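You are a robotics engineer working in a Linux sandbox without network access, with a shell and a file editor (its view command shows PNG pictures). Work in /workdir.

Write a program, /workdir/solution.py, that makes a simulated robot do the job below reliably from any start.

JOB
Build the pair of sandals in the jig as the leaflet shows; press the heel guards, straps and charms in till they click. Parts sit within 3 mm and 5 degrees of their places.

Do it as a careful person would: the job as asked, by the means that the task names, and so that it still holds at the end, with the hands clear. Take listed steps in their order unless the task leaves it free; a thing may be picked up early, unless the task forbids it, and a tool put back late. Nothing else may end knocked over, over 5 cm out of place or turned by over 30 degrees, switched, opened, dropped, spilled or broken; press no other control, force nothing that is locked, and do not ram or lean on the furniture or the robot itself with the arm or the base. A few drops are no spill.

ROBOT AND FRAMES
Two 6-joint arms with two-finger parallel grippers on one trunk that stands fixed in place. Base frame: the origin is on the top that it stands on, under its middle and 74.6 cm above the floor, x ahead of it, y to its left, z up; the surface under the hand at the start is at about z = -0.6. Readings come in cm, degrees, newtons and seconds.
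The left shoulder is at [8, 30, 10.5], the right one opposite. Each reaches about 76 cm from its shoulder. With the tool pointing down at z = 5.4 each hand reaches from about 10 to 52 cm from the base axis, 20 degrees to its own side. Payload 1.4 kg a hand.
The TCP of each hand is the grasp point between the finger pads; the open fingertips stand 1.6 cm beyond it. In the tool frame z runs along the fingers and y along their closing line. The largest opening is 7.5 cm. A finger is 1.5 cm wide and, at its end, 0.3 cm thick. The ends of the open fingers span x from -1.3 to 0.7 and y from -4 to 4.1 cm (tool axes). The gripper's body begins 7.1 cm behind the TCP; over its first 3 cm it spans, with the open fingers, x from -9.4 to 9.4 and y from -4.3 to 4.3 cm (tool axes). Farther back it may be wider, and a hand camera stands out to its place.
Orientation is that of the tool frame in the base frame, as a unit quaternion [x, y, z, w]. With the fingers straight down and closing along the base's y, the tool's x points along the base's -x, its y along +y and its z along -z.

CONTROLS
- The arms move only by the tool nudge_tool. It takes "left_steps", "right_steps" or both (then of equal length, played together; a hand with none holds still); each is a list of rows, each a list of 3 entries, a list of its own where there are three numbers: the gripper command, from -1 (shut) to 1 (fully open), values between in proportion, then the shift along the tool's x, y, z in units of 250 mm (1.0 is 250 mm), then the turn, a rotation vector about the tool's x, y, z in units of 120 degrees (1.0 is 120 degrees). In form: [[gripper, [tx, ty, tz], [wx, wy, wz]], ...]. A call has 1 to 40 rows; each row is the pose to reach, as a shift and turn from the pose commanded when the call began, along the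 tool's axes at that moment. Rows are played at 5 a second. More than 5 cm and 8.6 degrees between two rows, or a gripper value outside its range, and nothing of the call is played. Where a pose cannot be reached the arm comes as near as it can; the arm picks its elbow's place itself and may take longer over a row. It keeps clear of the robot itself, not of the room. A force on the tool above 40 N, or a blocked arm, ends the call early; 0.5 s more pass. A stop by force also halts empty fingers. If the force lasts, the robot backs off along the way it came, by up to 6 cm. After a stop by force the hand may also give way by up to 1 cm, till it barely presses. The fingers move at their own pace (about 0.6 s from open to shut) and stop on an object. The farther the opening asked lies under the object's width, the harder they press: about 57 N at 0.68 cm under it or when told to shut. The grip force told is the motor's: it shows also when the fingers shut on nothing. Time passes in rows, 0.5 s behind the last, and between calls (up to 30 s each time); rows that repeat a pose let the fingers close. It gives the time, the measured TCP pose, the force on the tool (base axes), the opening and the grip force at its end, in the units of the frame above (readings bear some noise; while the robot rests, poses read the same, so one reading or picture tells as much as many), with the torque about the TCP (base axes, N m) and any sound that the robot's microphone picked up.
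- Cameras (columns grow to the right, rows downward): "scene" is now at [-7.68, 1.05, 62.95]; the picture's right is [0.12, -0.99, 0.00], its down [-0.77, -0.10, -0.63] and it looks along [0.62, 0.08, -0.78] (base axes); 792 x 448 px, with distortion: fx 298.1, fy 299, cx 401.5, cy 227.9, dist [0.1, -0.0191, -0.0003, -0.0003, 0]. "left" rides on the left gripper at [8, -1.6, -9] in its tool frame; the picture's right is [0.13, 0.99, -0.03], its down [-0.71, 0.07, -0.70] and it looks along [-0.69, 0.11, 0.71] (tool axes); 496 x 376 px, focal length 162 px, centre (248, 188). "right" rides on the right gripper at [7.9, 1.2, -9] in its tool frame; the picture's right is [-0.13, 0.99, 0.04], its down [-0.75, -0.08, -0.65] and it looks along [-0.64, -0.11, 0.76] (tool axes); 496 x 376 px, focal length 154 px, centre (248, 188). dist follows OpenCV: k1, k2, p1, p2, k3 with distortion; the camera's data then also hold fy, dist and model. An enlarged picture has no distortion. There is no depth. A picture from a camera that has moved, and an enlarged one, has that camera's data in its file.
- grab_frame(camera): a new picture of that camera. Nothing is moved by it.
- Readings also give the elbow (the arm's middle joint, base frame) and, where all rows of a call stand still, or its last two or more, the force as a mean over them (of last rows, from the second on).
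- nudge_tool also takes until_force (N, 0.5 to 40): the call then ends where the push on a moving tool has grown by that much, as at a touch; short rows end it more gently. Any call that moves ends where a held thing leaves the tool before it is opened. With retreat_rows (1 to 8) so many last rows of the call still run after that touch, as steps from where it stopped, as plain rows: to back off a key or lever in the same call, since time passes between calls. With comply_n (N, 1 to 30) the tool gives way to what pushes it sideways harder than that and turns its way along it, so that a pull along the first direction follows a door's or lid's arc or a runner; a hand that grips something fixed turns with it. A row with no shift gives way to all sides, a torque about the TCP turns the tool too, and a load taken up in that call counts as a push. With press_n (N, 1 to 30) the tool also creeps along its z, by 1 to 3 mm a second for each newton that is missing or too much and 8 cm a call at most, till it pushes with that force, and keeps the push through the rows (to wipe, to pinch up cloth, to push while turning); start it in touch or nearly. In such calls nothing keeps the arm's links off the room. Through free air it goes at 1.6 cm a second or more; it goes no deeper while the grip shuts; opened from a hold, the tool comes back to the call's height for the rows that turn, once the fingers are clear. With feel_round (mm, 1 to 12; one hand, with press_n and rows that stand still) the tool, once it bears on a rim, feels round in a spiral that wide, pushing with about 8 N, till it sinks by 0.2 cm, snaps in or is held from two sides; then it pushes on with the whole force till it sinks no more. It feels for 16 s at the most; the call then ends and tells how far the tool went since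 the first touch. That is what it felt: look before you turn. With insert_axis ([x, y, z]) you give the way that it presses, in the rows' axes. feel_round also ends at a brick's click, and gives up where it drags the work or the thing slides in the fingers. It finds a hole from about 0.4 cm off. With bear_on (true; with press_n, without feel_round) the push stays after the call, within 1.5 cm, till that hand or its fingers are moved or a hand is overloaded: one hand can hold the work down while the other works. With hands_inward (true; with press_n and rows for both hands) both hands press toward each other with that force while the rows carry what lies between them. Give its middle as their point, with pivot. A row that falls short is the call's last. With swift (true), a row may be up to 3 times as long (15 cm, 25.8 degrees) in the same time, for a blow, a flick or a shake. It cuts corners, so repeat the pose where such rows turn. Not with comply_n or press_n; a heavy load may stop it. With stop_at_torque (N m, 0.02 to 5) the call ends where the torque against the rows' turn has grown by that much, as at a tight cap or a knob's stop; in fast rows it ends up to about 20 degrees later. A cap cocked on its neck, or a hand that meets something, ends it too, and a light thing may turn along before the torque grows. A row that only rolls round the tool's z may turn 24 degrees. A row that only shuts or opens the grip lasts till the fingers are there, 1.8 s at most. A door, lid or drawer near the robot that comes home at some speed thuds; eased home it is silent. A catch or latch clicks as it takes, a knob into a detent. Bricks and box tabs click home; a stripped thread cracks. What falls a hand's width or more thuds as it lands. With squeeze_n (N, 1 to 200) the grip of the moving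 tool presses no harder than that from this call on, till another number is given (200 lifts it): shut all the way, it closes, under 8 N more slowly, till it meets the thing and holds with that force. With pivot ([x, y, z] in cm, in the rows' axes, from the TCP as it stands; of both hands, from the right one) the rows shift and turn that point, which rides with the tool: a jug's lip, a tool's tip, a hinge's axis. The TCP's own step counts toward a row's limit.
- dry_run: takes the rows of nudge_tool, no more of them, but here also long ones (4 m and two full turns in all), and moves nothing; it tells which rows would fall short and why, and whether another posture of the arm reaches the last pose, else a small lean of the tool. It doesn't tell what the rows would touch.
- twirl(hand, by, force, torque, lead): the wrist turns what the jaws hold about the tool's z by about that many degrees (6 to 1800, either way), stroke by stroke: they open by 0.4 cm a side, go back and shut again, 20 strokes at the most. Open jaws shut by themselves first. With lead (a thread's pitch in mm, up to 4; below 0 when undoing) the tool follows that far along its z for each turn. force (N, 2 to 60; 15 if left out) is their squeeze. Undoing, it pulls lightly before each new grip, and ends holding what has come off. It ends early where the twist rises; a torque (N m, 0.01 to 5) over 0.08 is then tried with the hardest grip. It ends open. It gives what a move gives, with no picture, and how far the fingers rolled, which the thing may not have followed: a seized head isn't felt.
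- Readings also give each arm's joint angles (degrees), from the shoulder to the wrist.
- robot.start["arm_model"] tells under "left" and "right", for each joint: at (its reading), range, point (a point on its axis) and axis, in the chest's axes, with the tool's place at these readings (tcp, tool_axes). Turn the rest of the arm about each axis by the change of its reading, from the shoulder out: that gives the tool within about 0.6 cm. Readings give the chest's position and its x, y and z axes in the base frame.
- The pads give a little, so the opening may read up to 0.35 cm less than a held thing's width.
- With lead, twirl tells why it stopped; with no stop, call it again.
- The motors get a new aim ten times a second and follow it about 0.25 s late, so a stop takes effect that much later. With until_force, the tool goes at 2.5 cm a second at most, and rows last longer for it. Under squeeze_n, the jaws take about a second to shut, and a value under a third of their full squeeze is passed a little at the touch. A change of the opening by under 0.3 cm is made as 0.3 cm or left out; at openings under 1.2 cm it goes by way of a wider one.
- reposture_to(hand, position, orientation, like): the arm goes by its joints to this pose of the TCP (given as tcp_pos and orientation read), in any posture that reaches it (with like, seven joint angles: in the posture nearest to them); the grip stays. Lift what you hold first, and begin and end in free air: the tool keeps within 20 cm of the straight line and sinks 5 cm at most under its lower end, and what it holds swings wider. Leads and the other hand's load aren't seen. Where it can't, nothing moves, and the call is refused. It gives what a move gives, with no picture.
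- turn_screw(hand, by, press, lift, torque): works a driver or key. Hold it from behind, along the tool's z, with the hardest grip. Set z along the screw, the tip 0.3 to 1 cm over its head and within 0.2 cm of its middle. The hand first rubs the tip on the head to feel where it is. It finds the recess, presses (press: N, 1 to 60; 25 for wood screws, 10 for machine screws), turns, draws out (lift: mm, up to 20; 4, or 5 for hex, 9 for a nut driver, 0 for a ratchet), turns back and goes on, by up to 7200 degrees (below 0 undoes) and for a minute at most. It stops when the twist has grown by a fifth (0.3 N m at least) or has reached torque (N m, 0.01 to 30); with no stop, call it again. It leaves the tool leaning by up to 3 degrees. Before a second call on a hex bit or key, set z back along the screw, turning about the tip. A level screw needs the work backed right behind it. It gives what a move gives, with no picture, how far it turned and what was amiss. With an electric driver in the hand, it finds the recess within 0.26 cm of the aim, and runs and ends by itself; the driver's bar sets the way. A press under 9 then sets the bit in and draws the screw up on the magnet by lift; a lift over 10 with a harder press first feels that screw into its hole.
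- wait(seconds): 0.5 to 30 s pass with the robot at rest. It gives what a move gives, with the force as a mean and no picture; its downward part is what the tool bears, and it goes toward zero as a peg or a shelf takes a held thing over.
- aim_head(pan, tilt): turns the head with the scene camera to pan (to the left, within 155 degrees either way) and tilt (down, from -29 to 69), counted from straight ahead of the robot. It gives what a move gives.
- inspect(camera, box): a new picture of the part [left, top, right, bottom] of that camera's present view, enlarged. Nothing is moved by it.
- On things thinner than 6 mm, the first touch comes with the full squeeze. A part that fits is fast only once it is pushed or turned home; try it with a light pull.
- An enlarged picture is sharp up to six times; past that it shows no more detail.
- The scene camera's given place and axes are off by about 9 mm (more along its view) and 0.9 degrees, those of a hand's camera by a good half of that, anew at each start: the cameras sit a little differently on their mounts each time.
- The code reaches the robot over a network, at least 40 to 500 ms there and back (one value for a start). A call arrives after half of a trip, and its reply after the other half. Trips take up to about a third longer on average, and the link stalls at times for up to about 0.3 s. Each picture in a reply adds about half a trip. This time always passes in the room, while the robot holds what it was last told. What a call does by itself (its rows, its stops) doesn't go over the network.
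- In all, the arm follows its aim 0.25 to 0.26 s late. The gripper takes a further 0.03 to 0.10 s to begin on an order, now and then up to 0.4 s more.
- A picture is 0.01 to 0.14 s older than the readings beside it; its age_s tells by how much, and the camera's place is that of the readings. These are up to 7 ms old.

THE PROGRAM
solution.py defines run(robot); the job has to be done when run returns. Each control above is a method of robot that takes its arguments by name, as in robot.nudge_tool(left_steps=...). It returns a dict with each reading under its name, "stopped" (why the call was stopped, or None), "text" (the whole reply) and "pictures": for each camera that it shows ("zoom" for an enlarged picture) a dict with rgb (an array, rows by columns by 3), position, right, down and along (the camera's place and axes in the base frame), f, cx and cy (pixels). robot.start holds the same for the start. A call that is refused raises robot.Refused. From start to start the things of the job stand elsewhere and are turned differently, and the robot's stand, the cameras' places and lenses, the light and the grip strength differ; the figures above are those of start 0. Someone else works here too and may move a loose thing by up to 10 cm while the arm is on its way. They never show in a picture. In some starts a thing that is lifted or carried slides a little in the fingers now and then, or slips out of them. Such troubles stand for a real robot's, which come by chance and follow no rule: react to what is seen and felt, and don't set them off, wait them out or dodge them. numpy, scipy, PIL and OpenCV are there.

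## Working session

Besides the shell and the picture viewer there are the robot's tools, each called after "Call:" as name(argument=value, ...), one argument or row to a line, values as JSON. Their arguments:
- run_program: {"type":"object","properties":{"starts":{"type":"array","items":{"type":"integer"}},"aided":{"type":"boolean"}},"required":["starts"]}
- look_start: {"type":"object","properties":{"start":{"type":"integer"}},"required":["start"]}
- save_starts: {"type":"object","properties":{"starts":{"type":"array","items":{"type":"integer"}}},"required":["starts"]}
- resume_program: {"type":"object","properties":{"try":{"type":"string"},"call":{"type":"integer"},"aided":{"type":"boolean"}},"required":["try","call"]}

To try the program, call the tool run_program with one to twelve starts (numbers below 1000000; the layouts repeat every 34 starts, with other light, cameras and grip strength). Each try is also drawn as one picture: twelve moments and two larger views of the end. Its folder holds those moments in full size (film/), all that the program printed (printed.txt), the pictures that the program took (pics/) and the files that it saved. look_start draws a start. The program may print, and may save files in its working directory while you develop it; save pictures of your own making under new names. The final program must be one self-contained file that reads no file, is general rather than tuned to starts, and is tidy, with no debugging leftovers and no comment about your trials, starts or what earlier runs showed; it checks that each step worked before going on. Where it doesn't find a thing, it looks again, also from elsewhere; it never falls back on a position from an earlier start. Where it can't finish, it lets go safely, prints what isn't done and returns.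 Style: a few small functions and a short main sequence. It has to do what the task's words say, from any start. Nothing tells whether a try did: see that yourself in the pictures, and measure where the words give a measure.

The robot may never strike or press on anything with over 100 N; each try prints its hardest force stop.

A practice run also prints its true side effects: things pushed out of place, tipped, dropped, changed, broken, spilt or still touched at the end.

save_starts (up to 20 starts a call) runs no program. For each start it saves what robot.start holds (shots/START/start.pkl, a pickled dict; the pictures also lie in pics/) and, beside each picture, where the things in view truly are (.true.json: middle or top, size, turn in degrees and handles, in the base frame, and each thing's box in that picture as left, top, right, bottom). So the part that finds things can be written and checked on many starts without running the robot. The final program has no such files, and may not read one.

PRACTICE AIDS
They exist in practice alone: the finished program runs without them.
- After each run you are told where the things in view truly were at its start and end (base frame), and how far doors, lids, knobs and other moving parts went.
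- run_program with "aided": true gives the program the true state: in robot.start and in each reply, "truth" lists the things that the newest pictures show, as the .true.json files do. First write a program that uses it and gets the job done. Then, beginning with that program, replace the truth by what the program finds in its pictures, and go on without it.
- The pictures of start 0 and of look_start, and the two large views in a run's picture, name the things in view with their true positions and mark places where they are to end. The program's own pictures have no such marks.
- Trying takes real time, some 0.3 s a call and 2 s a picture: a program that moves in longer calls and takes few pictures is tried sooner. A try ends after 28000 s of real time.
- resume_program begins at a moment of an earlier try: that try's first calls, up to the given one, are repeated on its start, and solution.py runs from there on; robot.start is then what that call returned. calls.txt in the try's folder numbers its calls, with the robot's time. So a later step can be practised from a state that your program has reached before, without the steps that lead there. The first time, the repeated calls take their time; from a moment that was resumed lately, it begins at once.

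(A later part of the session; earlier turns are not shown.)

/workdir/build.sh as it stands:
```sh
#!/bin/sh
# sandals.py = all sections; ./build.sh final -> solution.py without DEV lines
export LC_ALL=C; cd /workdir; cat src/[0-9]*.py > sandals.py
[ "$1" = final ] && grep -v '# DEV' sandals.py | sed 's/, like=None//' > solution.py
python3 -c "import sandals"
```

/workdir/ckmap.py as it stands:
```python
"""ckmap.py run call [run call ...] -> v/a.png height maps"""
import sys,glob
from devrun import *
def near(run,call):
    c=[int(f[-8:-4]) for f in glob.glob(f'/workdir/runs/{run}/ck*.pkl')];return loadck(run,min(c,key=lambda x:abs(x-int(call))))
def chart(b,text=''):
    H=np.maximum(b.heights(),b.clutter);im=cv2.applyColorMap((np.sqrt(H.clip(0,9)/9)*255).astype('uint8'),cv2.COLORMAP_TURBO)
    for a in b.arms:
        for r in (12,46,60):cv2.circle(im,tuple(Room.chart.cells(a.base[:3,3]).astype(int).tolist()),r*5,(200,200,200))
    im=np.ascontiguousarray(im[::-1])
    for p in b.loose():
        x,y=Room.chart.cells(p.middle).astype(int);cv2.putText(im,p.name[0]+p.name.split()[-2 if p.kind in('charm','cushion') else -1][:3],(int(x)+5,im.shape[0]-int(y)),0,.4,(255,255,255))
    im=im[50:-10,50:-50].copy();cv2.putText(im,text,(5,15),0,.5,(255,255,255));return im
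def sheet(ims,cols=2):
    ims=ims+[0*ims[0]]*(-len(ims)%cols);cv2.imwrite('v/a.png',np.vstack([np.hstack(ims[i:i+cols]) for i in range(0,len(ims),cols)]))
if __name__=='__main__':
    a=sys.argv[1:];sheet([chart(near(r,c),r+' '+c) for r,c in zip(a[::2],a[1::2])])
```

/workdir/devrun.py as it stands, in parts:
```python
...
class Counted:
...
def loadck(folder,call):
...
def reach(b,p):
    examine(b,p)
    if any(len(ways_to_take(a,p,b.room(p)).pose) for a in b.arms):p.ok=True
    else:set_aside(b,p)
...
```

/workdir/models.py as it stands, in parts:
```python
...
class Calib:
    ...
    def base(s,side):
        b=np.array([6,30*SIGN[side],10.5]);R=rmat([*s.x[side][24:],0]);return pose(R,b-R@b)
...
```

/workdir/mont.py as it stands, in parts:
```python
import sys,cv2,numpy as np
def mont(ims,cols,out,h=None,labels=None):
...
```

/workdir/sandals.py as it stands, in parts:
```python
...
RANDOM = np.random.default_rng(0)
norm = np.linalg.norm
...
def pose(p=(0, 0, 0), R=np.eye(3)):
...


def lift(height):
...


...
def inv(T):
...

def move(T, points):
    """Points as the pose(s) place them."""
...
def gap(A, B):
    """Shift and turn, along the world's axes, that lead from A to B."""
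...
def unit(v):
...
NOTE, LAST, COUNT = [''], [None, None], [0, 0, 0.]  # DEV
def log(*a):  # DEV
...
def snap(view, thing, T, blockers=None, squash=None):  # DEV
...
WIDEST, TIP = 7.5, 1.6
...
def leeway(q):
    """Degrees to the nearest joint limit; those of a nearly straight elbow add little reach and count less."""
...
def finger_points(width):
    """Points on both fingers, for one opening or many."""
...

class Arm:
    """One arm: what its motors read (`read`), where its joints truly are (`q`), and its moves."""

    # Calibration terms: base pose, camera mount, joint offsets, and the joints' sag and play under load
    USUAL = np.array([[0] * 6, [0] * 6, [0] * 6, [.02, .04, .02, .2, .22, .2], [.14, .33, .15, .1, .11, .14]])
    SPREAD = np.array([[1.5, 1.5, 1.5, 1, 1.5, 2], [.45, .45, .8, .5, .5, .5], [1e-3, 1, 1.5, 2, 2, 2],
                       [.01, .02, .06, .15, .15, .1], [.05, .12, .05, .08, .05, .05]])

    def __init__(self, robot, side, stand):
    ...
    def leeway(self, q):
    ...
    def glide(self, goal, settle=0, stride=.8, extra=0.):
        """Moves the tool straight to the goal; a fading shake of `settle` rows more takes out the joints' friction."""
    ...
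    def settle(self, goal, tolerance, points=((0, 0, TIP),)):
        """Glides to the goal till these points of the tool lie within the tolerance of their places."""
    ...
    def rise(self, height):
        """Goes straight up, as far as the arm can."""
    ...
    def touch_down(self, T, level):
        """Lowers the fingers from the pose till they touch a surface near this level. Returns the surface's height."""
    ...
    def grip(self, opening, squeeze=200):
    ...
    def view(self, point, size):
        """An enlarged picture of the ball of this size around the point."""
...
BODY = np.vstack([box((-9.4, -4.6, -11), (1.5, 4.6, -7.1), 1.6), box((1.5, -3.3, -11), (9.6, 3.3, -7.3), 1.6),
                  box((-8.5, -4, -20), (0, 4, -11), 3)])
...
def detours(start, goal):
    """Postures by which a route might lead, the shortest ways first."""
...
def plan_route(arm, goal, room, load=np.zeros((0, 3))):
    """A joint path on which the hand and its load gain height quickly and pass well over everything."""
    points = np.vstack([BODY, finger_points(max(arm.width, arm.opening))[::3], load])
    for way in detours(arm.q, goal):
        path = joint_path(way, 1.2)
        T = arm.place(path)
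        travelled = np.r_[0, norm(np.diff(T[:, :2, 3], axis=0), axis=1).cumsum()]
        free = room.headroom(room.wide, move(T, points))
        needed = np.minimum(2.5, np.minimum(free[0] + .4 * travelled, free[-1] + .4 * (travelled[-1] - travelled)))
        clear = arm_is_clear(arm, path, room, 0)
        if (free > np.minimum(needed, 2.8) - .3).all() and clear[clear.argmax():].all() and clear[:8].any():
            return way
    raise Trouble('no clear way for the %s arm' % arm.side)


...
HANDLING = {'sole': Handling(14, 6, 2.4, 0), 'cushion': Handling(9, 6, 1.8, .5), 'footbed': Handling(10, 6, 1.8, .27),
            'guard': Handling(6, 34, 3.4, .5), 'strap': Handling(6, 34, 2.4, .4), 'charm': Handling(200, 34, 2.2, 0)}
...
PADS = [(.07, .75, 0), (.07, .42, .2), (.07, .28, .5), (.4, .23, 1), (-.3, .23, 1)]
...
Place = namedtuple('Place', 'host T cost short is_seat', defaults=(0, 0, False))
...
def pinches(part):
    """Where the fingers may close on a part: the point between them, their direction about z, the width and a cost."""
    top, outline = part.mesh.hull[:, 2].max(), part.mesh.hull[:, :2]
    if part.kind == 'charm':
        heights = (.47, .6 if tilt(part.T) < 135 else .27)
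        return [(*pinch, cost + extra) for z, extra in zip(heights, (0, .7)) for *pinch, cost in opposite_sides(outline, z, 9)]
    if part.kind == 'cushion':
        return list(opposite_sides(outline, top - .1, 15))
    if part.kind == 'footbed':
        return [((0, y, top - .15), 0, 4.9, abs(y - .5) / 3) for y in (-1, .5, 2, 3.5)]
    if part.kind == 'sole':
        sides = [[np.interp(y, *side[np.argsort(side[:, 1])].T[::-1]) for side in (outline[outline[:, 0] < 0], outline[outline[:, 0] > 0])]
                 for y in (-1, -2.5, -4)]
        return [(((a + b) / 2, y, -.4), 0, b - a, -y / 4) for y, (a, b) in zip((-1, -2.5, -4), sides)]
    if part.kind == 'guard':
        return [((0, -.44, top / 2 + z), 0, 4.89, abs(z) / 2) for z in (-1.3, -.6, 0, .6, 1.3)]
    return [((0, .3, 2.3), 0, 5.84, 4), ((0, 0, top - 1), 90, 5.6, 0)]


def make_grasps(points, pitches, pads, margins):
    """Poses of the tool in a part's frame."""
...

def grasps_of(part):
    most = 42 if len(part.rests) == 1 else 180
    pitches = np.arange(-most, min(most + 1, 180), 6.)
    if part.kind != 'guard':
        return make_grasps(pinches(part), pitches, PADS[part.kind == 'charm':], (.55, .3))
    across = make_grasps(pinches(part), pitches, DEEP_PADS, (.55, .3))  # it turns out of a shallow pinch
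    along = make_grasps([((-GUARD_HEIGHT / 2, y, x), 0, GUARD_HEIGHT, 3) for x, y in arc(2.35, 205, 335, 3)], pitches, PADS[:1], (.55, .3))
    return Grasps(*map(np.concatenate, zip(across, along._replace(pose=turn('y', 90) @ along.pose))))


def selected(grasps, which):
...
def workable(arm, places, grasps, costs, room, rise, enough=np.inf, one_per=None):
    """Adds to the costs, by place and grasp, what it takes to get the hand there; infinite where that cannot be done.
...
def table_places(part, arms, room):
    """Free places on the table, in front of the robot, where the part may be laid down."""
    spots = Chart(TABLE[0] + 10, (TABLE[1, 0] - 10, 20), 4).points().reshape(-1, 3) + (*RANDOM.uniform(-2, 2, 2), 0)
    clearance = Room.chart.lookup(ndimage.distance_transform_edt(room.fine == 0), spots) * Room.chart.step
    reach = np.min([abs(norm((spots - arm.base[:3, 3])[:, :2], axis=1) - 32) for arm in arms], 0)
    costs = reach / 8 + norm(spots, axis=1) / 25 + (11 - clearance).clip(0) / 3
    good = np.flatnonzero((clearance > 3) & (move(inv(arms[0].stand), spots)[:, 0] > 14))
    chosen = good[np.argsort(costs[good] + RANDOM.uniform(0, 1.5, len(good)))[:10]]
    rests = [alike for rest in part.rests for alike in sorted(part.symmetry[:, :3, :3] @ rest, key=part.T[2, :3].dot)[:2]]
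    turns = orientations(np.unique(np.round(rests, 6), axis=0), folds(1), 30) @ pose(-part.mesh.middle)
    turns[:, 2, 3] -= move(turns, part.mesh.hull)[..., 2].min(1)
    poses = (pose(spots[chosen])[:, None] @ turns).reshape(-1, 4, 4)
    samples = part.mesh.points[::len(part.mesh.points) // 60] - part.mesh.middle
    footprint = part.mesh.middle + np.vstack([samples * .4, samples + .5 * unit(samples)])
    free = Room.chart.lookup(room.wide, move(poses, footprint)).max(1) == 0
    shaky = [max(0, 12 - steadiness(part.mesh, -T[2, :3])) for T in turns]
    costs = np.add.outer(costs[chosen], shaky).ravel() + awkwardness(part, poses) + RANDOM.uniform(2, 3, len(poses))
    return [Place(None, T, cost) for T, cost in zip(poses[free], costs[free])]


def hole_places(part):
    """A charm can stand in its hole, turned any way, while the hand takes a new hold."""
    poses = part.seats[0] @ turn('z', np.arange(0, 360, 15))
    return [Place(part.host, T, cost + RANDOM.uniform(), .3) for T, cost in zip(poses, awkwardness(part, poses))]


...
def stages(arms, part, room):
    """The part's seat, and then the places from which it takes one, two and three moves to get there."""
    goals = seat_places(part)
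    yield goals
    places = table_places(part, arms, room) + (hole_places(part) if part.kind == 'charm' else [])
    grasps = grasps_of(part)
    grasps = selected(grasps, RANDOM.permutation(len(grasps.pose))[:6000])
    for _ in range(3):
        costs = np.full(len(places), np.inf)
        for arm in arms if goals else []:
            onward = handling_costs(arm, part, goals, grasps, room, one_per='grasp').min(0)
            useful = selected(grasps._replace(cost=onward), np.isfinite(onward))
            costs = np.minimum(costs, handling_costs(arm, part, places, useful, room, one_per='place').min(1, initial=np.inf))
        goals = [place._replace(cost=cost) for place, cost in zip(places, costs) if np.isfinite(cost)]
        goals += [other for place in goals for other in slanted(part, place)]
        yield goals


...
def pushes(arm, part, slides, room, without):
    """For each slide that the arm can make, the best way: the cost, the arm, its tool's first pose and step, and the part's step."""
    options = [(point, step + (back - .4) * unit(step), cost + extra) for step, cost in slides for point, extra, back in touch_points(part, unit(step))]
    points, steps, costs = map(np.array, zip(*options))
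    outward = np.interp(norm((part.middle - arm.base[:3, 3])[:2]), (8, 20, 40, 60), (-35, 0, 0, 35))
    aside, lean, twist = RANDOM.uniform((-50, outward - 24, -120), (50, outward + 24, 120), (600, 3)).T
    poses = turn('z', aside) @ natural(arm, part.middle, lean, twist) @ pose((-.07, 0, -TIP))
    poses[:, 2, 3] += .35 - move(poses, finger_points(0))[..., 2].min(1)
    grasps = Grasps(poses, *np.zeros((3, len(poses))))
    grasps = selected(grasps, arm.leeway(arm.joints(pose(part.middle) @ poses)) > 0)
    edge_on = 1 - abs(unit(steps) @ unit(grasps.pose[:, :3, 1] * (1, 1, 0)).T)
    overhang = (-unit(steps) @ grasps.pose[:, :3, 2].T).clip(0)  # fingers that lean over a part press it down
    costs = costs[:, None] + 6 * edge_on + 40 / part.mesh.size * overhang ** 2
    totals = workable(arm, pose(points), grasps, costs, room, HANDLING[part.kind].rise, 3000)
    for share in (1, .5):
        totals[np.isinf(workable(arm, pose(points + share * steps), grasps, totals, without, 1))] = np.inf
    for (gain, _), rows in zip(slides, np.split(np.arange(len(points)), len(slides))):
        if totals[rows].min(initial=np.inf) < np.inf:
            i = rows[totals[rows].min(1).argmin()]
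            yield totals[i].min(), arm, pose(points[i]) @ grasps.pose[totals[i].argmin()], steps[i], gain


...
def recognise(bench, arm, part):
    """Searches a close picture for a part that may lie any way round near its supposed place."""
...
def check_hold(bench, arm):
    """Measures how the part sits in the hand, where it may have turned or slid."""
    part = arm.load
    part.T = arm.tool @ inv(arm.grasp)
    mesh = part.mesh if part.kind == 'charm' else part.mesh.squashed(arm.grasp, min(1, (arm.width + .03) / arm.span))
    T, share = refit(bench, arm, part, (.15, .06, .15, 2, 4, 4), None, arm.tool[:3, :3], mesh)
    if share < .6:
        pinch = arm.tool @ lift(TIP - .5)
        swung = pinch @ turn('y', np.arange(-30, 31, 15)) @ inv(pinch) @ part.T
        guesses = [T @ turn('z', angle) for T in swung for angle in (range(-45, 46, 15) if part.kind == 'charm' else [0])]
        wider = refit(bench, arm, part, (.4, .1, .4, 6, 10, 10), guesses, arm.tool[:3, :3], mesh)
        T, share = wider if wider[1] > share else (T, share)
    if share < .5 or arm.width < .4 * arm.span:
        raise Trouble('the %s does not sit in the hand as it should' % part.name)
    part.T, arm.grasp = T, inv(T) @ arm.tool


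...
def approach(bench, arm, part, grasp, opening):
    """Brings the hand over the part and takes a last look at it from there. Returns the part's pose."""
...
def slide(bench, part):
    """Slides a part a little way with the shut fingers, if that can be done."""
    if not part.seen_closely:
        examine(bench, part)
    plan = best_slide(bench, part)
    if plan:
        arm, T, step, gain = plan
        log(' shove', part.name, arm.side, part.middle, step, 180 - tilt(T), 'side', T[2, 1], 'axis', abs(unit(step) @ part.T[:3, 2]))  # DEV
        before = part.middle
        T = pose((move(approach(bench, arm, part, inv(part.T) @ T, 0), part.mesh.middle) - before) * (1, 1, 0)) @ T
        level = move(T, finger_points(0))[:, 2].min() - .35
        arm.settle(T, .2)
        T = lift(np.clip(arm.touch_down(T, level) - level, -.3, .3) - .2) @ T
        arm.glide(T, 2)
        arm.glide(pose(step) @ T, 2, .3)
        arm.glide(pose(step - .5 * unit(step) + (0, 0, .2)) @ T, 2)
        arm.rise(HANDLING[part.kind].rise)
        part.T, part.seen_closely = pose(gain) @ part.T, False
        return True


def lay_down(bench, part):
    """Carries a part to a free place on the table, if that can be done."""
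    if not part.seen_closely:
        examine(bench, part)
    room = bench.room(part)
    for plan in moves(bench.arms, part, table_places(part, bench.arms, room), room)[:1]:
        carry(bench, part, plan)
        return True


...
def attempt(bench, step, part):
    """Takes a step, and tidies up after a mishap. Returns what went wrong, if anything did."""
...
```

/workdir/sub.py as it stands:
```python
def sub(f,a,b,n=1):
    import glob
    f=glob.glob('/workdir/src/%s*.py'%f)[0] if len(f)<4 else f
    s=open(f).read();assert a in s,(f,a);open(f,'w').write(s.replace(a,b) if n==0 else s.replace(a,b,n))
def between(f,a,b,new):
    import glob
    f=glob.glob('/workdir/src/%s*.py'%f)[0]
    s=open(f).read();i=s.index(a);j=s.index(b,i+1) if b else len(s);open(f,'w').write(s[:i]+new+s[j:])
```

View /workdir/v/a.png

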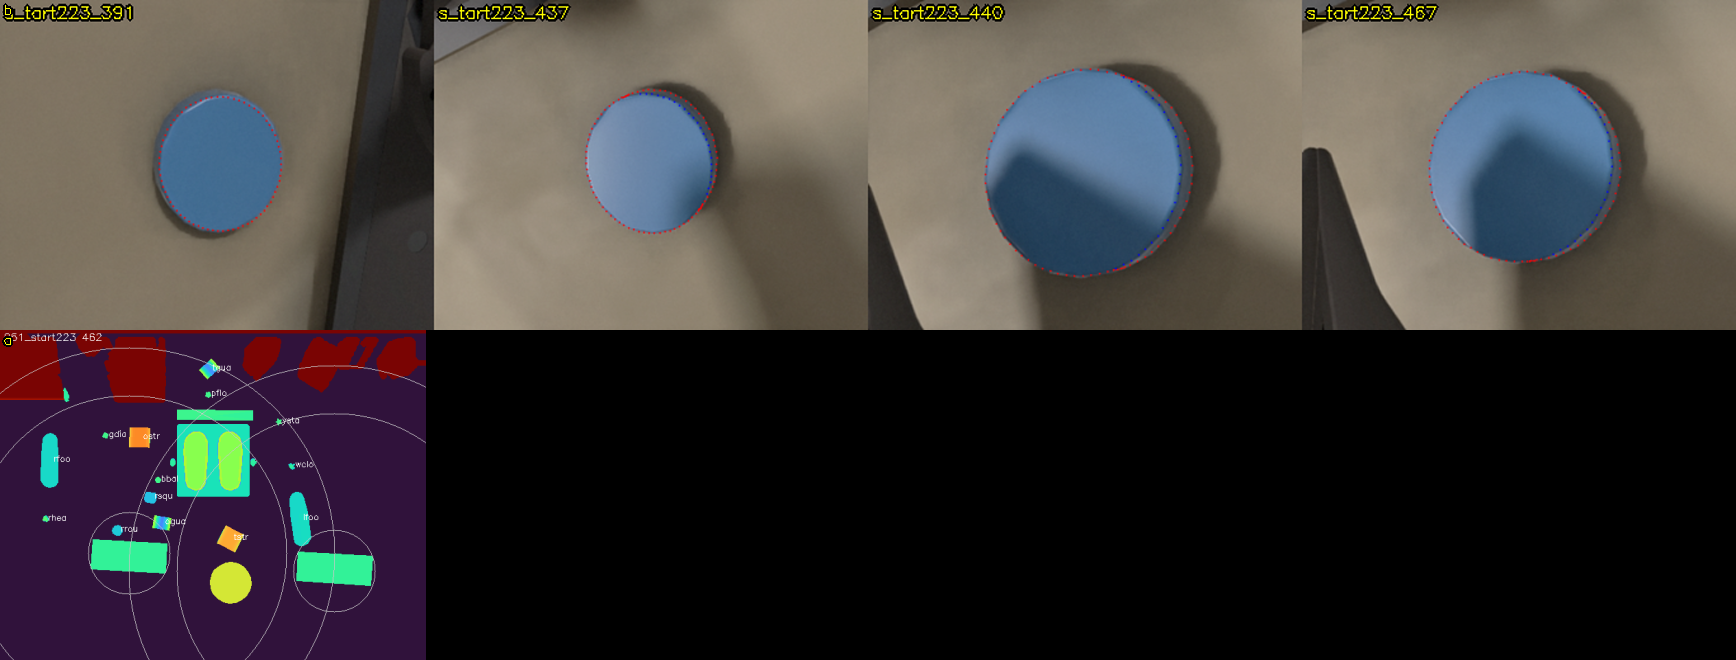

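```bash
cd /workdir && cat > e.py <<'E'
from sub import *
sub('8_',"pitches = np.arange(-most, min(most + 1, 180), 6.)","pitches = np.arange(-most, min(most + 1, 180), 5. if part.kind == 'guard' else 6.)")
sub('8_',"""    grasps = grasps_of(part)
    grasps = selected(grasps, RANDOM.permutation(len(grasps.pose))[:6000])
""","""    grasps = grasps_of(part)
    fit_now = np.isfinite([workable(arm, part.T[None], grasps, grasps.cost[None], room, 1)[0] for arm in arms]).any(0)
    grasps = selected(grasps, fit_now | (RANDOM.permutation(len(grasps.pose)) < 6000))
""")
sub('8_',"""    reach = np.min([abs(norm((spots - arm.base[:3, 3])[:, :2], axis=1) - 32) for arm in arms], 0)
    costs = reach / 8 + norm(spots, axis=1) / 25 + (11 - clearance).clip(0) / 3
""","""    reach = np.array([abs(norm((spots - arm.base[:3, 3])[:, :2], axis=1) - 32) for arm in arms])
    costs = reach.min(0) / 8 + norm(spots, axis=1) / 25 + (11 - clearance).clip(0) / 3
""")
sub('8_',"""    chosen = good[np.argsort(costs[good] + RANDOM.uniform(0, 1.5, len(good)))[:10]]
""","""    for_each_and_all = (costs + np.vstack([reach, reach.max(0)]) / 5)[:, good] + RANDOM.uniform(0, 1.5, len(good))
    chosen = np.unique(good[np.argsort(for_each_and_all)[:, :4]])
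""")
sub('8_',"return [Place(part.host, T, cost + RANDOM.uniform(), .3)","return [Place(part.host, T, cost + RANDOM.uniform(9, 10), .3)")
sub('8_',"""    if part.kind != 'guard':
        return make_grasps(pinches(part), pitches, PADS[part.kind == 'charm':], (.55, .3))
""","""    if part.kind == 'charm':
        return deepened(make_grasps(pinches(part), pitches, PADS[1:], (.55, .3)), part.mesh.hull)
    if part.kind != 'guard':
        return make_grasps(pinches(part), pitches, PADS, (.55, .3))
""")
sub('8_',"""def grasps_of(part):""","""def deepened(grasps, corners):
    \"\"\"The grasps, pushed on till each fingertip has passed the corner that it will close on.\"\"\"
    _, across, along = np.moveaxis(move(inv(grasps.pose), corners), -1, 0)
    contacts = [np.where(side > side.max(1, keepdims=True) - .03, along, np.inf).min(1) for side in (across, -across)]
    return grasps._replace(pose=grasps.pose @ pose(np.outer((np.max(contacts, 0) + .22 - TIP).clip(0), (0, 0, 1))))


def grasps_of(part):""")
sub('9_',"T, share = wider if wider[1] > share else (T, share)\n    if share < .5 or","T, share = wider if wider[1] > share + (.18 if part.kind == 'charm' else .06) else (T, share)\n    if share < .46 or")
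sub('6_',"""    points = np.vstack([BODY, finger_points(max(arm.width, arm.opening))[::3], load])
    for way in detours(arm.q, goal):""","""    points = np.vstack([BODY, finger_points(max(arm.width, arm.opening))[::3], load])
    for way in detours(arm.q, goal) if arm.leeway(goal) > 0 else []:""")
sub('9_',"""        T = lift(np.clip(arm.touch_down(T, level) - level, -.3, .3) - .2) @ T
        arm.glide(T, 2)
        arm.glide(pose(step) @ T, 2, .3)
""","""        T = lift(np.clip(arm.touch_down(T, level) - level, -.3, .3) - .2) @ T
        log('  slide felt', move(arm.tool, finger_points(0))[:, 2].min() - level, 'tip', move(arm.tool, (.07, 0, TIP)), 'body', move(arm.tool, BODY)[:, 2].min(), 'z', T[:3, 2], 'x', T[:3, 0], arm.reply[arm.side + '_contact_force'])  # DEV
        arm.glide(T, 2)
        for s in .15, .3, .45: arm.glide(pose(step * s) @ T, 0, .3); snap(arm.view(part.middle, 9), part, part.T); log('  at', gap(pose(step * s) @ T, arm.tool))  # DEV
        arm.glide(pose(step) @ T, 2, .3)
""")
E
python3 e.py && ./build.sh && cat > solution.py <<'E'
import sys
sys.path.insert(0,'/workdir')
from devrun import *
def run(robot):
    robot=Counted(robot);b=loadck('051_start223',462);b.robot=robot;COUNT[1]=462
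    for a in b.arms:a.robot=robot
    attempt(b,advance,b.parts[4])
E
```

```text
(no output)
```

Call:
resume_program(
  try="051_start223",
  call=462,
)

```text
start 223: the program ran to its end; ended at 893 s after 18 calls; force stops 0; side effects: none; picture: runs/052_start223/film.png
truly, at the start (base frame, cm): left-foot sandal sole middle [26.8, 44.8, 0.6], turned -62.0 degrees; square toe cushion middle [24.1, 24.9, -0.1], turned -91.0 degrees; left-foot footbed middle [20.7, -18.9, 0.0], turned 102.0 degrees; right-foot sandal sole middle [33.5, -37.6, 0.6], turned 173.0 degrees; round heel cushion middle [18.2, -11.0, -0.1], turned 117.0 degrees; square toe cushion middle [21.6, 0.4, -0.1], turned -131.0 degrees; right-foot footbed middle [33.0, 54.9, 0.0], turned 92.0 degrees; orange heel guard middle [16.9, 21.3, 0.6], turned -95.0 degrees; orange sandal strap middle [41.7, 29.4, 1.8], turned -88.0 degrees; yellow star charm middle [48.4, -11.0, 0.2], turned 11.0 degrees; blue ball charm middle [29.3, 23.0, 0.2], turned 89.0 degrees; white cloud charm middle [35.8, -15.6, 0.1], turned -135.0 degrees; teal heel guard middle [62.7, 10.3, 0.6], turned 136.0 degrees; teal sandal strap middle [13.5, 1.0, 1.8], turned 66.0 degrees; purple flower charm middle [54.3, 9.8, 0.2], turned 98.0 degrees; red heart charm middle [36.1, 14.6, 0.6], turned 37.0 degrees
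truly, at the end (base frame, cm): left-foot sandal sole middle [35.6, 12.6, 1.0], turned -86.0 degrees; round heel cushion middle [17.3, 30.5, -0.1], turned -32.0 degrees; square toe cushion middle [24.1, 24.9, -0.1], turned -91.0 degrees; left-foot footbed middle [20.7, -18.9, 0.0], turned 102.0 degrees; right-foot sandal sole middle [36.2, 2.5, 1.0], turned -87.0 degrees; round heel cushion middle [30.2, 12.2, 1.1], turned 107.0 degrees; square toe cushion middle [38.9, 12.8, 1.1], turned 94.0 degrees; right-foot footbed middle [33.0, 54.9, 0.0], turned 92.0 degrees; orange heel guard middle [16.9, 21.3, 0.6], turned -95.0 degrees; orange sandal strap middle [41.7, 29.4, 1.8], turned -88.0 degrees; yellow star charm middle [48.4, -11.0, 0.2], turned 11.0 degrees; blue ball charm middle [29.3, 23.0, 0.2], turned 89.0 degrees; white cloud charm middle [35.8, -15.6, 0.1], turned -135.0 degrees; teal heel guard middle [62.7, 10.3, 0.6], turned 136.0 degrees; teal sandal strap middle [13.5, 1.0, 1.8], turned 66.0 degrees; purple flower charm middle [54.3, 9.8, 0.2], turned 98.0 degrees
```

```bash
cd /workdir && export OPENBLAS_NUM_THREADS=1 && r=$(ls runs | tail -1); echo $r; W=230 ./L $r; H=260 python3 snaps.py 5 $r 465-490
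```

```text
052_start223
464 rec right round .99 [-. -. .07 1.02 2.16 .25] tilt 2.39 low .0 
464 shove right round left [-27.82 -20.38 .35] [4.4 7.62 .] 48.65 side -.63 axis .0
467 refit right round .8 [-.12 .01 .01 -.96 1.4 -.42]
470 slide felt -.32 tip [-29.48 -22.44 .36] body -.25 z [.53 -.53 -.66] x [-.33 -.85 .41] [-1.9, -.5, 3.0]
473 at [-.08 -.25 .02 -.09 .45 -.21]
475 at [.07 .02 .08 -.08 -.76 .06]
477 at [-.08 -.05 -.06 .07 .57 -.53]
```

View /workdir/v/a.png

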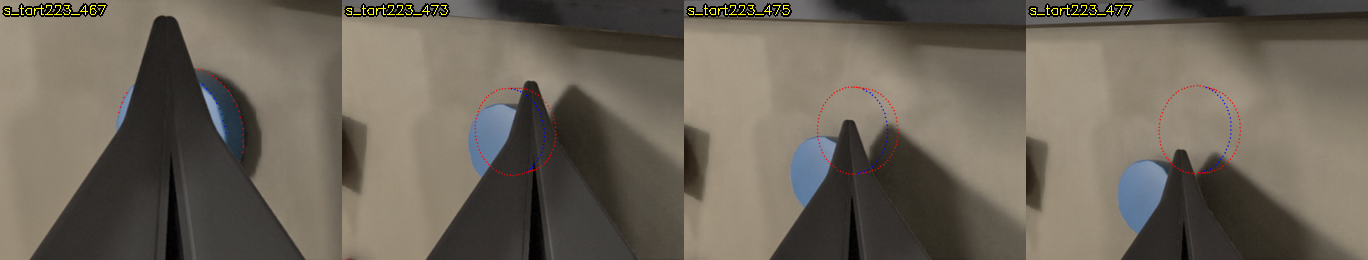

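```bash
cd /workdir && export OPENBLAS_NUM_THREADS=1 && cat > e.py <<'E'
from sub import *
sub('8_',"poses[:, 2, 3] += .35 - move(poses, finger_points(0))[..., 2].min(1)","poses[:, 2, 3] += .35 - move(poses, SHUT_TIPS)[..., 2].min(1)")
sub('4_',"""class Arm:""","""SHUT_TIPS = finger_points(0)[:20]


class Arm:""")
between('9_',"        before = part.middle\n","def lay_down","""        start = approach(bench, arm, part, inv(part.T) @ T, 0)
        T = pose((move(start, part.mesh.middle) - part.middle) * (1, 1, 0)) @ T
        level = move(T, SHUT_TIPS)[:, 2].min() - .35
        arm.settle(T, .2)
        T = lift(np.clip(arm.touch_down(T, level) - level, -.3, .3) - .2) @ T
        log('  slide felt', move(arm.tool, finger_points(0))[:, 2].min() - level, 'tip', move(arm.tool, SHUT_TIPS)[:, 2].min() - level)  # DEV
        arm.glide(T, 2)
        arm.glide(pose(step) @ T, 2, .3)
        arm.glide(pose(step - .5 * unit(step) + (0, 0, .2)) @ T, 2)
        arm.rise(HANDLING[part.kind].rise + 1)
        arm.grip(WIDEST)
        part.seen_closely = False
        for share in (1, .2, .6):  # it may have slipped past the fingers on the way
            part.T = pose(share * gain) @ start
            if recognise(bench, arm, part):
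                break
        return True


""")
E
python3 e.py && ./build.sh && cat t66.py && python3 t66.py "[('051_start223',462,4),('051_start215',1177,14),('051_start215',1214,14)]"; ls runs/051_start222/ck07* runs/051_start213/ck03* runs/051_start213/ck04*;  W=170 ./L 051_start222 "SLANT\|look_over" | awk '($1>764&&$1<905)' | cut -c1-170
```

```text
from ckmap import *
np.set_printoptions(precision=1,suppress=True,linewidth=170)
for run,c,i in eval(sys.argv[1]):
    b=near(run,c);p=b.parts[i];p.failed_holds=[];out=[]
    for a in b.arms:a.load=None
    if b.clutter.max()>13:b.clutter[b.clutter==20]=13
    t=time.time()
    for k in range(5):
        if any(len(ways_to_take(a,p,b.room(p)).pose) for a in b.arms):out.append('OK');break
        s=best_slide(b,p)
        if not s:out.append('none');break
        out.append('%s %s+%s tilt %.0f over %.2f'%(s[0].side[0],p.middle[:2],s[3][:2],180-tilt(s[1]),-unit(s[2])@s[1][:3,2]));p.T=pose(s[3])@p.T
    print(run,p.name,out,'%.0fs'%(time.time()-t),flush=True)
051_start223 right round cushion ['l [-27.8 -20.4]+[-7.7  2.1] tilt 41 over 0.19', 'OK'] 3s
051_start215 yellow star charm ['l [ 6.2 24. ]+[ 6.9 -4. ] tilt 40 over 0.14', 'l [13.2 20. ]+[ 6.9 -4. ] tilt 36 over 0.06', 'OK'] 5s
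051_start215 yellow star charm ['l [ 8.8 23.6]+[ 4.  -6.9] tilt 40 over 0.32', 'OK'] 1s
runs/051_start213/ck0356.pkl
runs/051_start213/ck0359.pkl
runs/051_start213/ck0387.pkl
runs/051_start213/ck0402.pkl
runs/051_start213/ck0412.pkl
runs/051_start213/ck0418.pkl
runs/051_start213/ck0432.pkl
runs/051_start213/ck0437.pkl
runs/051_start213/ck0442.pkl
runs/051_start213/ck0462.pkl
runs/051_start213/ck0488.pkl
runs/051_start222/ck0709.pkl
runs/051_start222/ck0727.pkl
runs/051_start222/ck0746.pkl
runs/051_start222/ck0764.pkl
runs/051_start222/ck0771.pkl
runs/051_start222/ck0783.pkl
768 rec teal guard 1.0 [.04 -.13 .27 -2.53 .52 -.33] tilt 90.38 low -.05 
768 shove teal guard right [28.18 -29.96 1.06] [2.7 -.72 .] 38.67 side -.38 axis 1.0
769 TEXT right hand out of reach, approached as far as the arm can: row 7 (row 7: the arm would meet the robot's body; short by .6 cm and 3.0 degrees)
769 STOP None [133.79 6.69 127.38 81. 2.02 33.7] [134.19 10.66 127.01 80.19 2.95 34.03]
771 TROUBLE teal guard the arm fell short
773 rec teal guard 1.0 [-.05 -.01 -.05 -.08 -.01 -.28] tilt 90.35 low -.05 
773 shove teal guard right [28.13 -29.98 1.06] [2.7 -.72 .] 48.15 side .72 axis 1.0
776 refit teal guard .82 [.05 .16 .06 .34 -.24 -.12]
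783 TROUBLE teal guard the teal guard is not where it was seen
816 rec teal guard .98 [.11 -.18 -.12 .67 -.29 .35] tilt 90.27 low -.15 
818 rec teal guard .99 [.04 -.06 -.12 1.99 .47 .06] tilt 90.1 low -.14 
818 shove teal guard right [29.27 -29.71 1.04] [2.7 .72 .] 37.61 side -.27 axis 1.0
821 refit teal guard .95 [.11 .02 .06 3.26 .1 -.23]
828 TROUBLE teal guard the teal guard is not where it was seen
861 rec teal guard .98 [.12 -.17 -.07 .6 -.4 .32] tilt 90.13 low -.14 
863 rec teal guard .97 [.04 -.03 -.11 1.83 .58 -.03] tilt 90.24 low -.13 
863 shove teal guard right [29.68 -29.56 1.04] [2.8 . .] 33.11 side -.31 axis .98
866 refit teal guard .95 [.1 -.02 .05 3.01 .13 -.12]
873 TROUBLE teal guard the teal guard is not where it was seen
903 TROUBLE teal guard the teal guard is not where it was seen
```

```bash
cd /workdir && export OPENBLAS_NUM_THREADS=1 && tail -4 runs/051_start227/log.txt | cut -c1-250; W=140 ./L 051_start224 "SLANT\|look_over" | awk '($1>1262&&$1<1380)'; echo;  W=140 ./L 051_start219 "SLANT\|look_over" | awk '($1>962&&$1<1000)||($1>1078&&$1<1180)' | grep -v "refit right sole .[6-9]"
```

```text
76 164s calibrated right [0.8  0.72 0.75 0.57 0.53 0.32] [146.  138.5 136. ]
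80 177s touch right 0.15 [-0.13  0.21 -0.84]
82 184s    TEXT left hand out of reach, approached as far as the arm can: row 12 (row 12: the arm would meet the other arm; short by 0.7 cm and 1.0 degrees)
82 184s STOP None  [ 1.04 18.79 39.   75.51  0.6  -0.6 ] [ 0.   19.64 38.96 75.14  0.66 -0.57]
1265 refit white cloud .81 [.01 . .06 .63 -1.56 -.22]
1266 refit orange strap .82 [.03 .04 -.06 -.38 -. -.26]
1269 depth .18 [.13 .1 -.2 .47 -.61 .03]
1274 rec white cloud .75 [.47 .07 .6 -.12 .28 -.54] tilt .3 low 5.78 
1274 direct white cloud left 2.73 strap [-5. 1.08] tilt .3 .0 tool .3 .0 pad [.07 1.44] w 1.15 2.25
1277 refit white cloud .84 [-.04 -.01 -. -.51 .92 .97]
1280 felt -.22
1281 refit white cloud .43 [-.46 .1 .01 2.47 -3.22 .2]
1281 TROUBLE white cloud the white cloud has moved
1283 rec white cloud .39 [1.93 -.68 -1.4 -116.77 19.43 -124.86] tilt 86.45 low 4.36 
1285 rec white cloud .31 [-2.14 .64 -.04 106.19 -17.87 -96.69] tilt 90.48 low 5.44 
1287 rec white cloud .33 [-.45 -1.08 3.04 47.09 -28.54 133.4] tilt 42.35 low 8.89 
1287 TROUBLE white cloud the white cloud is not where it was seen
1291 rec white cloud .44 [-.68 .14 -.28 -29.72 108.11 114.1] tilt 92.86 low -.26 
1293 rec white cloud .31 [-.52 .65 -.58 -13.26 118.39 119.52] tilt 90.91 low -.54 
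1295 rec white cloud .43 [.16 .96 1.46 13.45 107.91 -122.36] tilt 97.6 low 1.4 
1295 TROUBLE white cloud the white cloud is not where it was seen
1297 rec white cloud .3 [.05 .36 .41 -9.84 -86.67 18.88] tilt 93.23 low .16 
1299 rec white cloud .38 [-.94 .19 .37 -.07 30.77 175.49] tilt 160.29 low .1 
1301 rec white cloud .44 [.02 .18 1.09 94.32 -36.06 -95.32] tilt 94.32 low 1.1 
1301 TROUBLE white cloud the white cloud is not where it was seen
1311 rec white cloud .5 [.32 1.4 -.03 -96. -75.44 11.69] tilt 88.57 low 1.05 
1313 rec white cloud .31 [-.15 -1.66 -1.15 70.06 4.71 -56.58] tilt 40.29 low -.07 
1317 rec white cloud .3 [1.01 -.77 -.99 169.69 20.52 26.32] tilt 82.65 low .04 
1322 rec white cloud .5 [.16 .03 -.38 -3.69 115.27 -1.91] tilt 92.74 low .56 
1322 shove white cloud left [11.42 .48 1.32] [2.28 -8.5 .] 6.55 side -.01 axis .97
1325 refit white cloud .39 [-.02 -.4 .04 2.73 .46 -4.19]
1326 rec white cloud .52 [.01 -.8 -.05 -167.93 -3.38 -56.08] tilt 89.91 low .7 
1326 TROUBLE white cloud the white cloud has moved
1328 rec white cloud .25 [.09 -.38 -.8 -1.65 -157.76 2.06] tilt 87.91 low -.08 
1332 rec white cloud .22 [1.17 .74 -1.07 -10.68 -18.43 -94.57] tilt 95.16 low -.33 
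1337 rec white cloud .5 [-.52 .73 .85 -72.13 .52 164.12] tilt 90.92 low 1.27 
1337 aside white cloud left 25.42 None [22.71 -19.85] tilt 90.0 38.16 tool 12.59 39.96 pad [.13 1.47] w 1.37 2.47
1340 refit white cloud .23 [.38 -.15 -.06 1.6 -.53 -3.65]
1341 rec white cloud .36 [.57 -.9 -.79 110. -99.58 26.38] tilt 81.98 low .45 
1341 TROUBLE white cloud the white cloud has moved
1343 rec white cloud .28 [-1.44 1.76 -.53 172.16 -3.86 35.75] tilt 86.52 low .72 
1347 rec white cloud .35 [3.04 .69 1.95 93.43 -23.05 -1.15] tilt 14.58 low 3.22 
1352 rec white cloud .47 [.23 .09 -.03 -3.39 79.12 -3.13] tilt 94.14 low 1.18 
1352 TROUBLE white cloud the white cloud is not where it was seen
1356 rec white cloud .24 [-1.34 .64 .25 -45.22 -109.25 -103.8] tilt 85.21 low .33 
1360 rec white cloud .21 [.56 .43 -.46 -82.15 -67.72 57.97] tilt 79.96 low -.26 
1365 rec white cloud .49 [.01 .61 .89 11.42 -118.66 123.] tilt 91.94 low .96 
1367 rec white cloud .28 [.15 -1.19 -1.47 74.62 1.09 -56.08] tilt 39.31 low -.43 
1371 rec white cloud .21 [.56 -.03 -1.34 .19 -5.19 2.92] tilt 91.82 low -.31 
1376 rec white cloud .48 [.18 -.02 -.42 -.01 117.75 -6.91] tilt 94.55 low .45 
1376 TROUBLE white cloud the white cloud is not where it was seen

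964 rec teal strap 1.02 [. .19 -.07 .74 -.71 179.77] tilt .23 low -.04 
964 direct teal strap left 1.47 sole [5. 2.98] tilt .0 .0 tool 6.0 6.0 pad [.13 1.42] w 5.6 6.7
967 refit teal strap .78 [.15 -.06 -.02 .02 .09 -.24]
968 felt inf
970 gripped teal strap width 3.12 of 5.6 force 5.8 [.02 -. .05 -.01 -.09 -.01]
971 TEXT stopped in row 7 (left hand): the held thing left the tool; the commanded pose is now the measured one
971 STOP stopped in row 7 (left hand): the held thing left the tool; the commanded pose is now the measured one [-2.07 37.89 68.58 67.29 -1.
973 TROUBLE teal strap stopped in row 7 (left hand): the held thing left the tool; the commanded pose is now the measured one
977 rec teal strap .91 [-.01 . -.08 -.52 -.13 -.1] tilt .26 low -.08 
979 rec teal strap .95 [-.09 -.03 -.04 -.06 -.17 -179.92] tilt .11 low -.05 
979 direct teal strap left 2.32 sole [5. 2.98] tilt .0 .0 tool 18.0 18.0 pad [.25 1.39] w 5.6 6.7
982 refit teal strap .69 [-.02 .05 .02 .88 -.04 -.45]
983 felt inf
985 gripped teal strap width 3.8 of 5.6 force 3.5 [.06 .02 . .05 -.02 -.07]
987 refit teal strap .58 [. -.05 -.22 -.13 .49 .19]
988 refit teal strap .58 [.49 -1.7 -.58 -29.09 -8.03 .16]
988 put teal strap right sole .23 lean .0 grasp off [-.16 .03 -.22 .55 -.14 .09]
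992 refit teal strap .66 [-.02 -.02 .01 -.23 .67 -.38]
998 depth -.09 [.12 -.02 .08 .57 -.35 .05]
999 depth -.05 [.05 -.07 .05 .21 .08 .32]
1079 refit teal strap .72 [-.1 -.03 .03 -.31 1.28 -.02]
1084 rec teal strap 1.03 [-.06 -.04 -.06 -.1 .39 -.15] tilt .4 low -.08 
1084 direct teal strap left 3.47 sole [5. 2.98] tilt .0 .0 tool 24.0 24.0 pad [-.16 1.37] w 5.6 6.7
1087 refit teal strap .04 [-.38 -.33 .11 1.6 -.71 6.69]
1088 rec teal strap .02 [-1.6 .81 5.28 -128.38 -123.6 -14.24] tilt 170.78 low .39 
1088 TROUBLE teal strap the teal strap has moved
1090 rec teal strap -.12 [.76 5.1 3.64 95.46 3.42 6.43] tilt 95.45 low .38 
1092 rec teal strap .1 [-3.24 -.37 .17 7.06 1.94 20.24] tilt 7.29 low -.06 
1094 rec teal strap -.02 [.83 -1.67 .85 -10.53 2.46 -76.87] tilt 10.01 low .26 
1094 TROUBLE teal strap the teal strap is not where it was seen
1098 rec teal strap .93 [-.08 -.06 .1 .27 -.06 -.15] tilt 89.7 low -.09 
1100 rec teal strap .88 [.08 -. -.11 .52 .21 -.03] tilt 89.44 low -.1 
1100 aside teal strap left 25.75 None [-19.37 1.57] tilt 90.0 45.7 tool 18.0 26.3 pad [-.66 .87] w 5.84 6.94
1103 refit teal strap .8 [.07 -.04 -.04 -.16 .45 .2]
1104 felt inf
1106 gripped teal strap width 3.34 of 5.84 force 4.7 [-.01 -. -. .01 -.04 -.08]
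1108 refit teal strap .76 [.02 .02 -.05 .06 .09 .02]
1108 put teal strap None .42 lean .0 grasp off [-.03 .02 -.09 .08 -.01 -.11]
1110 refit teal strap .73 [-.03 . -. -.07 .01 -.]
1115 rec teal strap 1.03 [.15 -.12 -.16 .01 1.56 -.45] tilt 44.14 low -.13 
1115 aside teal strap left 10.64 None [-23.56 2.93] tilt 45.7 .0 tool 21.7 24.0 pad [-.44 .32] w 5.84 6.94
1118 refit teal strap .79 [.03 -.07 -.15 -.46 1.41 -.12]
1119 felt inf
1122 gripped teal strap width 3.33 of 5.84 force 4.5 [-.01 -. .01 .02 -.07 .05]
1124 refit teal strap .75 [.04 .02 -.05 -.42 .08 .2]
1124 put teal strap None .36 lean .0 grasp off [.01 .03 .03 .12 -.01 .6]
1127 refit teal strap .69 [.04 .01 -.01 -.14 -.22 .1]
1132 rec teal strap .97 [-.12 .1 -.07 -.22 .35 -.52] tilt .42 low -.08 
1132 direct teal strap left 1.24 sole [5. 2.98] tilt .0 .0 tool .0 .0 pad [.07 1.42] w 5.6 6.7
1135 refit teal strap .8 [.1 -.03 -.04 -.07 .08 -.05]
1136 felt inf
1138 gripped teal strap width 4.24 of 5.6 force .0 [-.01 .01 .01 .03 .01 .01]
1139 TEXT stopped in row 7 (left hand): the held thing left the tool; the commanded pose is now the measured one
1139 STOP stopped in row 7 (left hand): the held thing left the tool; the commanded pose is now the measured one [10.12 29.7 82.6 67.81 -.31
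1141 TROUBLE teal strap stopped in row 7 (left hand): the held thing left the tool; the commanded pose is now the measured one
1145 rec teal strap .98 [-. -.01 .03 -.15 .23 .05] tilt .43 low -.09 
1147 rec teal strap .97 [-.02 -.01 -.07 -.26 .31 .04] tilt .41 low -.08 
1147 direct teal strap left 1.91 sole [5. 2.98] tilt .0 .0 tool 12.0 12.0 pad [.19 1.41] w 5.6 6.7
1150 refit teal strap .79 [.09 .01 -.03 .24 .19 -.2]
1151 felt inf
1153 gripped teal strap width 3.91 of 5.6 force .5 [-.06 .05 . .14 .07 -.04]
1155 refit teal strap .26 [-.08 .08 .1 -4.11 -1.36 1.28]
1156 refit teal strap .45 [1.22 -2.33 -1.17 -48.95 -27.06 2.68]
1156 TROUBLE teal strap the teal strap does not sit in the hand as it should
1156 put teal strap None .09 lean .0 grasp off [. . . -. . .]
1159 refit teal strap .18 [.18 .03 -.15 .77 2.16 1.07]
1160 refit teal strap .45 [-3.29 .04 -.47 .1 66.18 3.35]
1165 rec teal strap .98 [.06 .17 .02 .02 .28 .93] tilt .28 low .0 
1165 direct teal strap left 3.38 sole [5. 2.98] tilt .0 .0 tool 18.0 18.0 pad [-.11 1.39] w 5.6 6.7
1168 refit teal strap .82 [.05 -.06 -.05 -.17 -.07 -.02]
1169 felt inf
1171 gripped teal strap width 3.17 of 5.6 force 5.4 [.01 .01 .02 .05 -.09 .03]
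1173 refit teal strap .77 [.07 .01 -.05 -.22 .22 .13]
1173 put teal strap right sole .64 lean .0 grasp off [-.11 .03 -.08 .12 .04 .31]
1174 TEXT stopped in row 6 (left hand): the held thing left the tool; the commanded pose is now the measured one
1174 STOP stopped in row 6 (left hand): the held thing left the tool; the commanded pose is now the measured one [6.97 25.88 81.28 69.58 15.
1176 TROUBLE teal strap stopped in row 6 (left hand): the held thing left the tool; the commanded pose is now the measured one
```

```bash
cd /workdir; python3 - <<'E'
import glob,re
for f in sorted(glob.glob('runs/05[01]_*/log.txt')):
    out=[];on=False
    for l in open(f):
        w=l.split()
        if len(w)<4:continue
        if w[2] in('aside','direct','shove'):
            on=w[4]=='strap'
            if on:out.append('|'+w[2][0]+('x' if ' 5.84 ' in l else 'y'))
        elif on and w[2]=='gripped':out.append('%.1f/%s'%(float(w[6]),w[10]))
        elif on and w[2]=='depth':out.append(str(round(float(w[3])*100)))
        elif on and w[2]=='TROUBLE':out.append('DROP' if 'left the tool' in l else 'SIT' if 'sit' in l else 'T');on=False
    print(f[14:17],' '.join(out))
E
```

```text
170 |dy 3.3/5.2 31 |sy T |ay 3.3/4.6 |dy 3.6/4.0 46
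171 |ay 3.1/5.3 |dy 3.0/6.5 42 T |dy 3.8/2.2 SIT |ax 3.3/4.4 |dy 4.0/4.2 0 2 80
172 |dy 3.3/5.0 2 75 |ay 3.9/5.1 SIT |dy T |dy 3.3/5.4 41
173 |dy 3.2/4.6 SIT |dy T |dy 3.0/6.4 43 |dy 3.6/2.5 25 98 T
174 |ax 3.4/5.8 |dy 3.4/5.0 49 |dy T |dy T |dy T |dy 3.4/4.1 35
175 |dy 3.3/5.2 60 |dy 3.3/4.8 70
176 |dy 3.2/4.6 42 |ay 4.9/5.3 DROP |ay 3.2/4.7 |dy 3.1/5.8 48
177 |dy 3.7/0.0 53 |ay 3.0/7.5 |dy 3.7/0.9 51
180 |dy 3.0/9.0 59 |dy 3.4/5.2 21 109
186 |dy 3.1/6.8 -10 50 |dy 3.3/5.0 -4 4 3 2 2 3 -3 0 2 -10 -5 0 T |dy 4.4/4.7 SIT |ax 3.5/4.9 |ax 3.6/4.2 |dy 3.9/10.4 DROP |dy T |dy 3.7/2.9 49
212 |dy 3.0/6.3 6 8 70 |ax 3.4/4.5 |dy 3.1/5.9 17 42 |dy 5.6/6.6 47
213 |ay 3.2/5.3 |dy 3.1/5.7 40 |dy 3.1/4.3 57 T
215 |dy 3.5/0.0 64 |dy 3.6/0.0 -4 105
216 |dy 3.8/1.3 SIT |dy 3.1/6.7 42 |dy 3.2/6.0 -1 27 T |dy 5.6/6.3 13 77
217 |ay 3.4/4.9 |dy 3.5/3.3 5 8 59 |dy 3.5/3.6 41
218 |dy 3.2/5.6 13 76 |dy 3.6/4.1 38
219 |dy 3.1/5.7 41 |dy 3.1/5.8 DROP |dy 3.8/3.5 -9 -5 -6 -5 -3 -3 -5 -1 -1 -6 2 0 T |dy 3.1/6.8 -3 -3 -2 -1 4 5 -8 7 6 -2 4 0 T |dy T |ax 3.3/4.7 |ax 3.3/4.5 |dy 4.2/0.0 DROP |dy 3.9/0.5 SIT |dy 3.2/5.4 DROP |ax 3.3/4.4 |ax 3.2/5.4 |dy 3.0/7.1 52
221 |dy 3.0/3.7 30 |dy 3.3/4.4 70
222 |ax 3.6/3.6 |dy 3.3/0.2 27 |dy 3.1/7.3 9 15 54
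223 |dy 3.9/4.1 43 |ay 3.3/5.2 |dy 3.4/4.6 SIT |ax 3.8/1.4 |dy 3.4/5.6 47
224 |dy 2.9/10.1 49 |dy 3.3/5.1 31
227 
```

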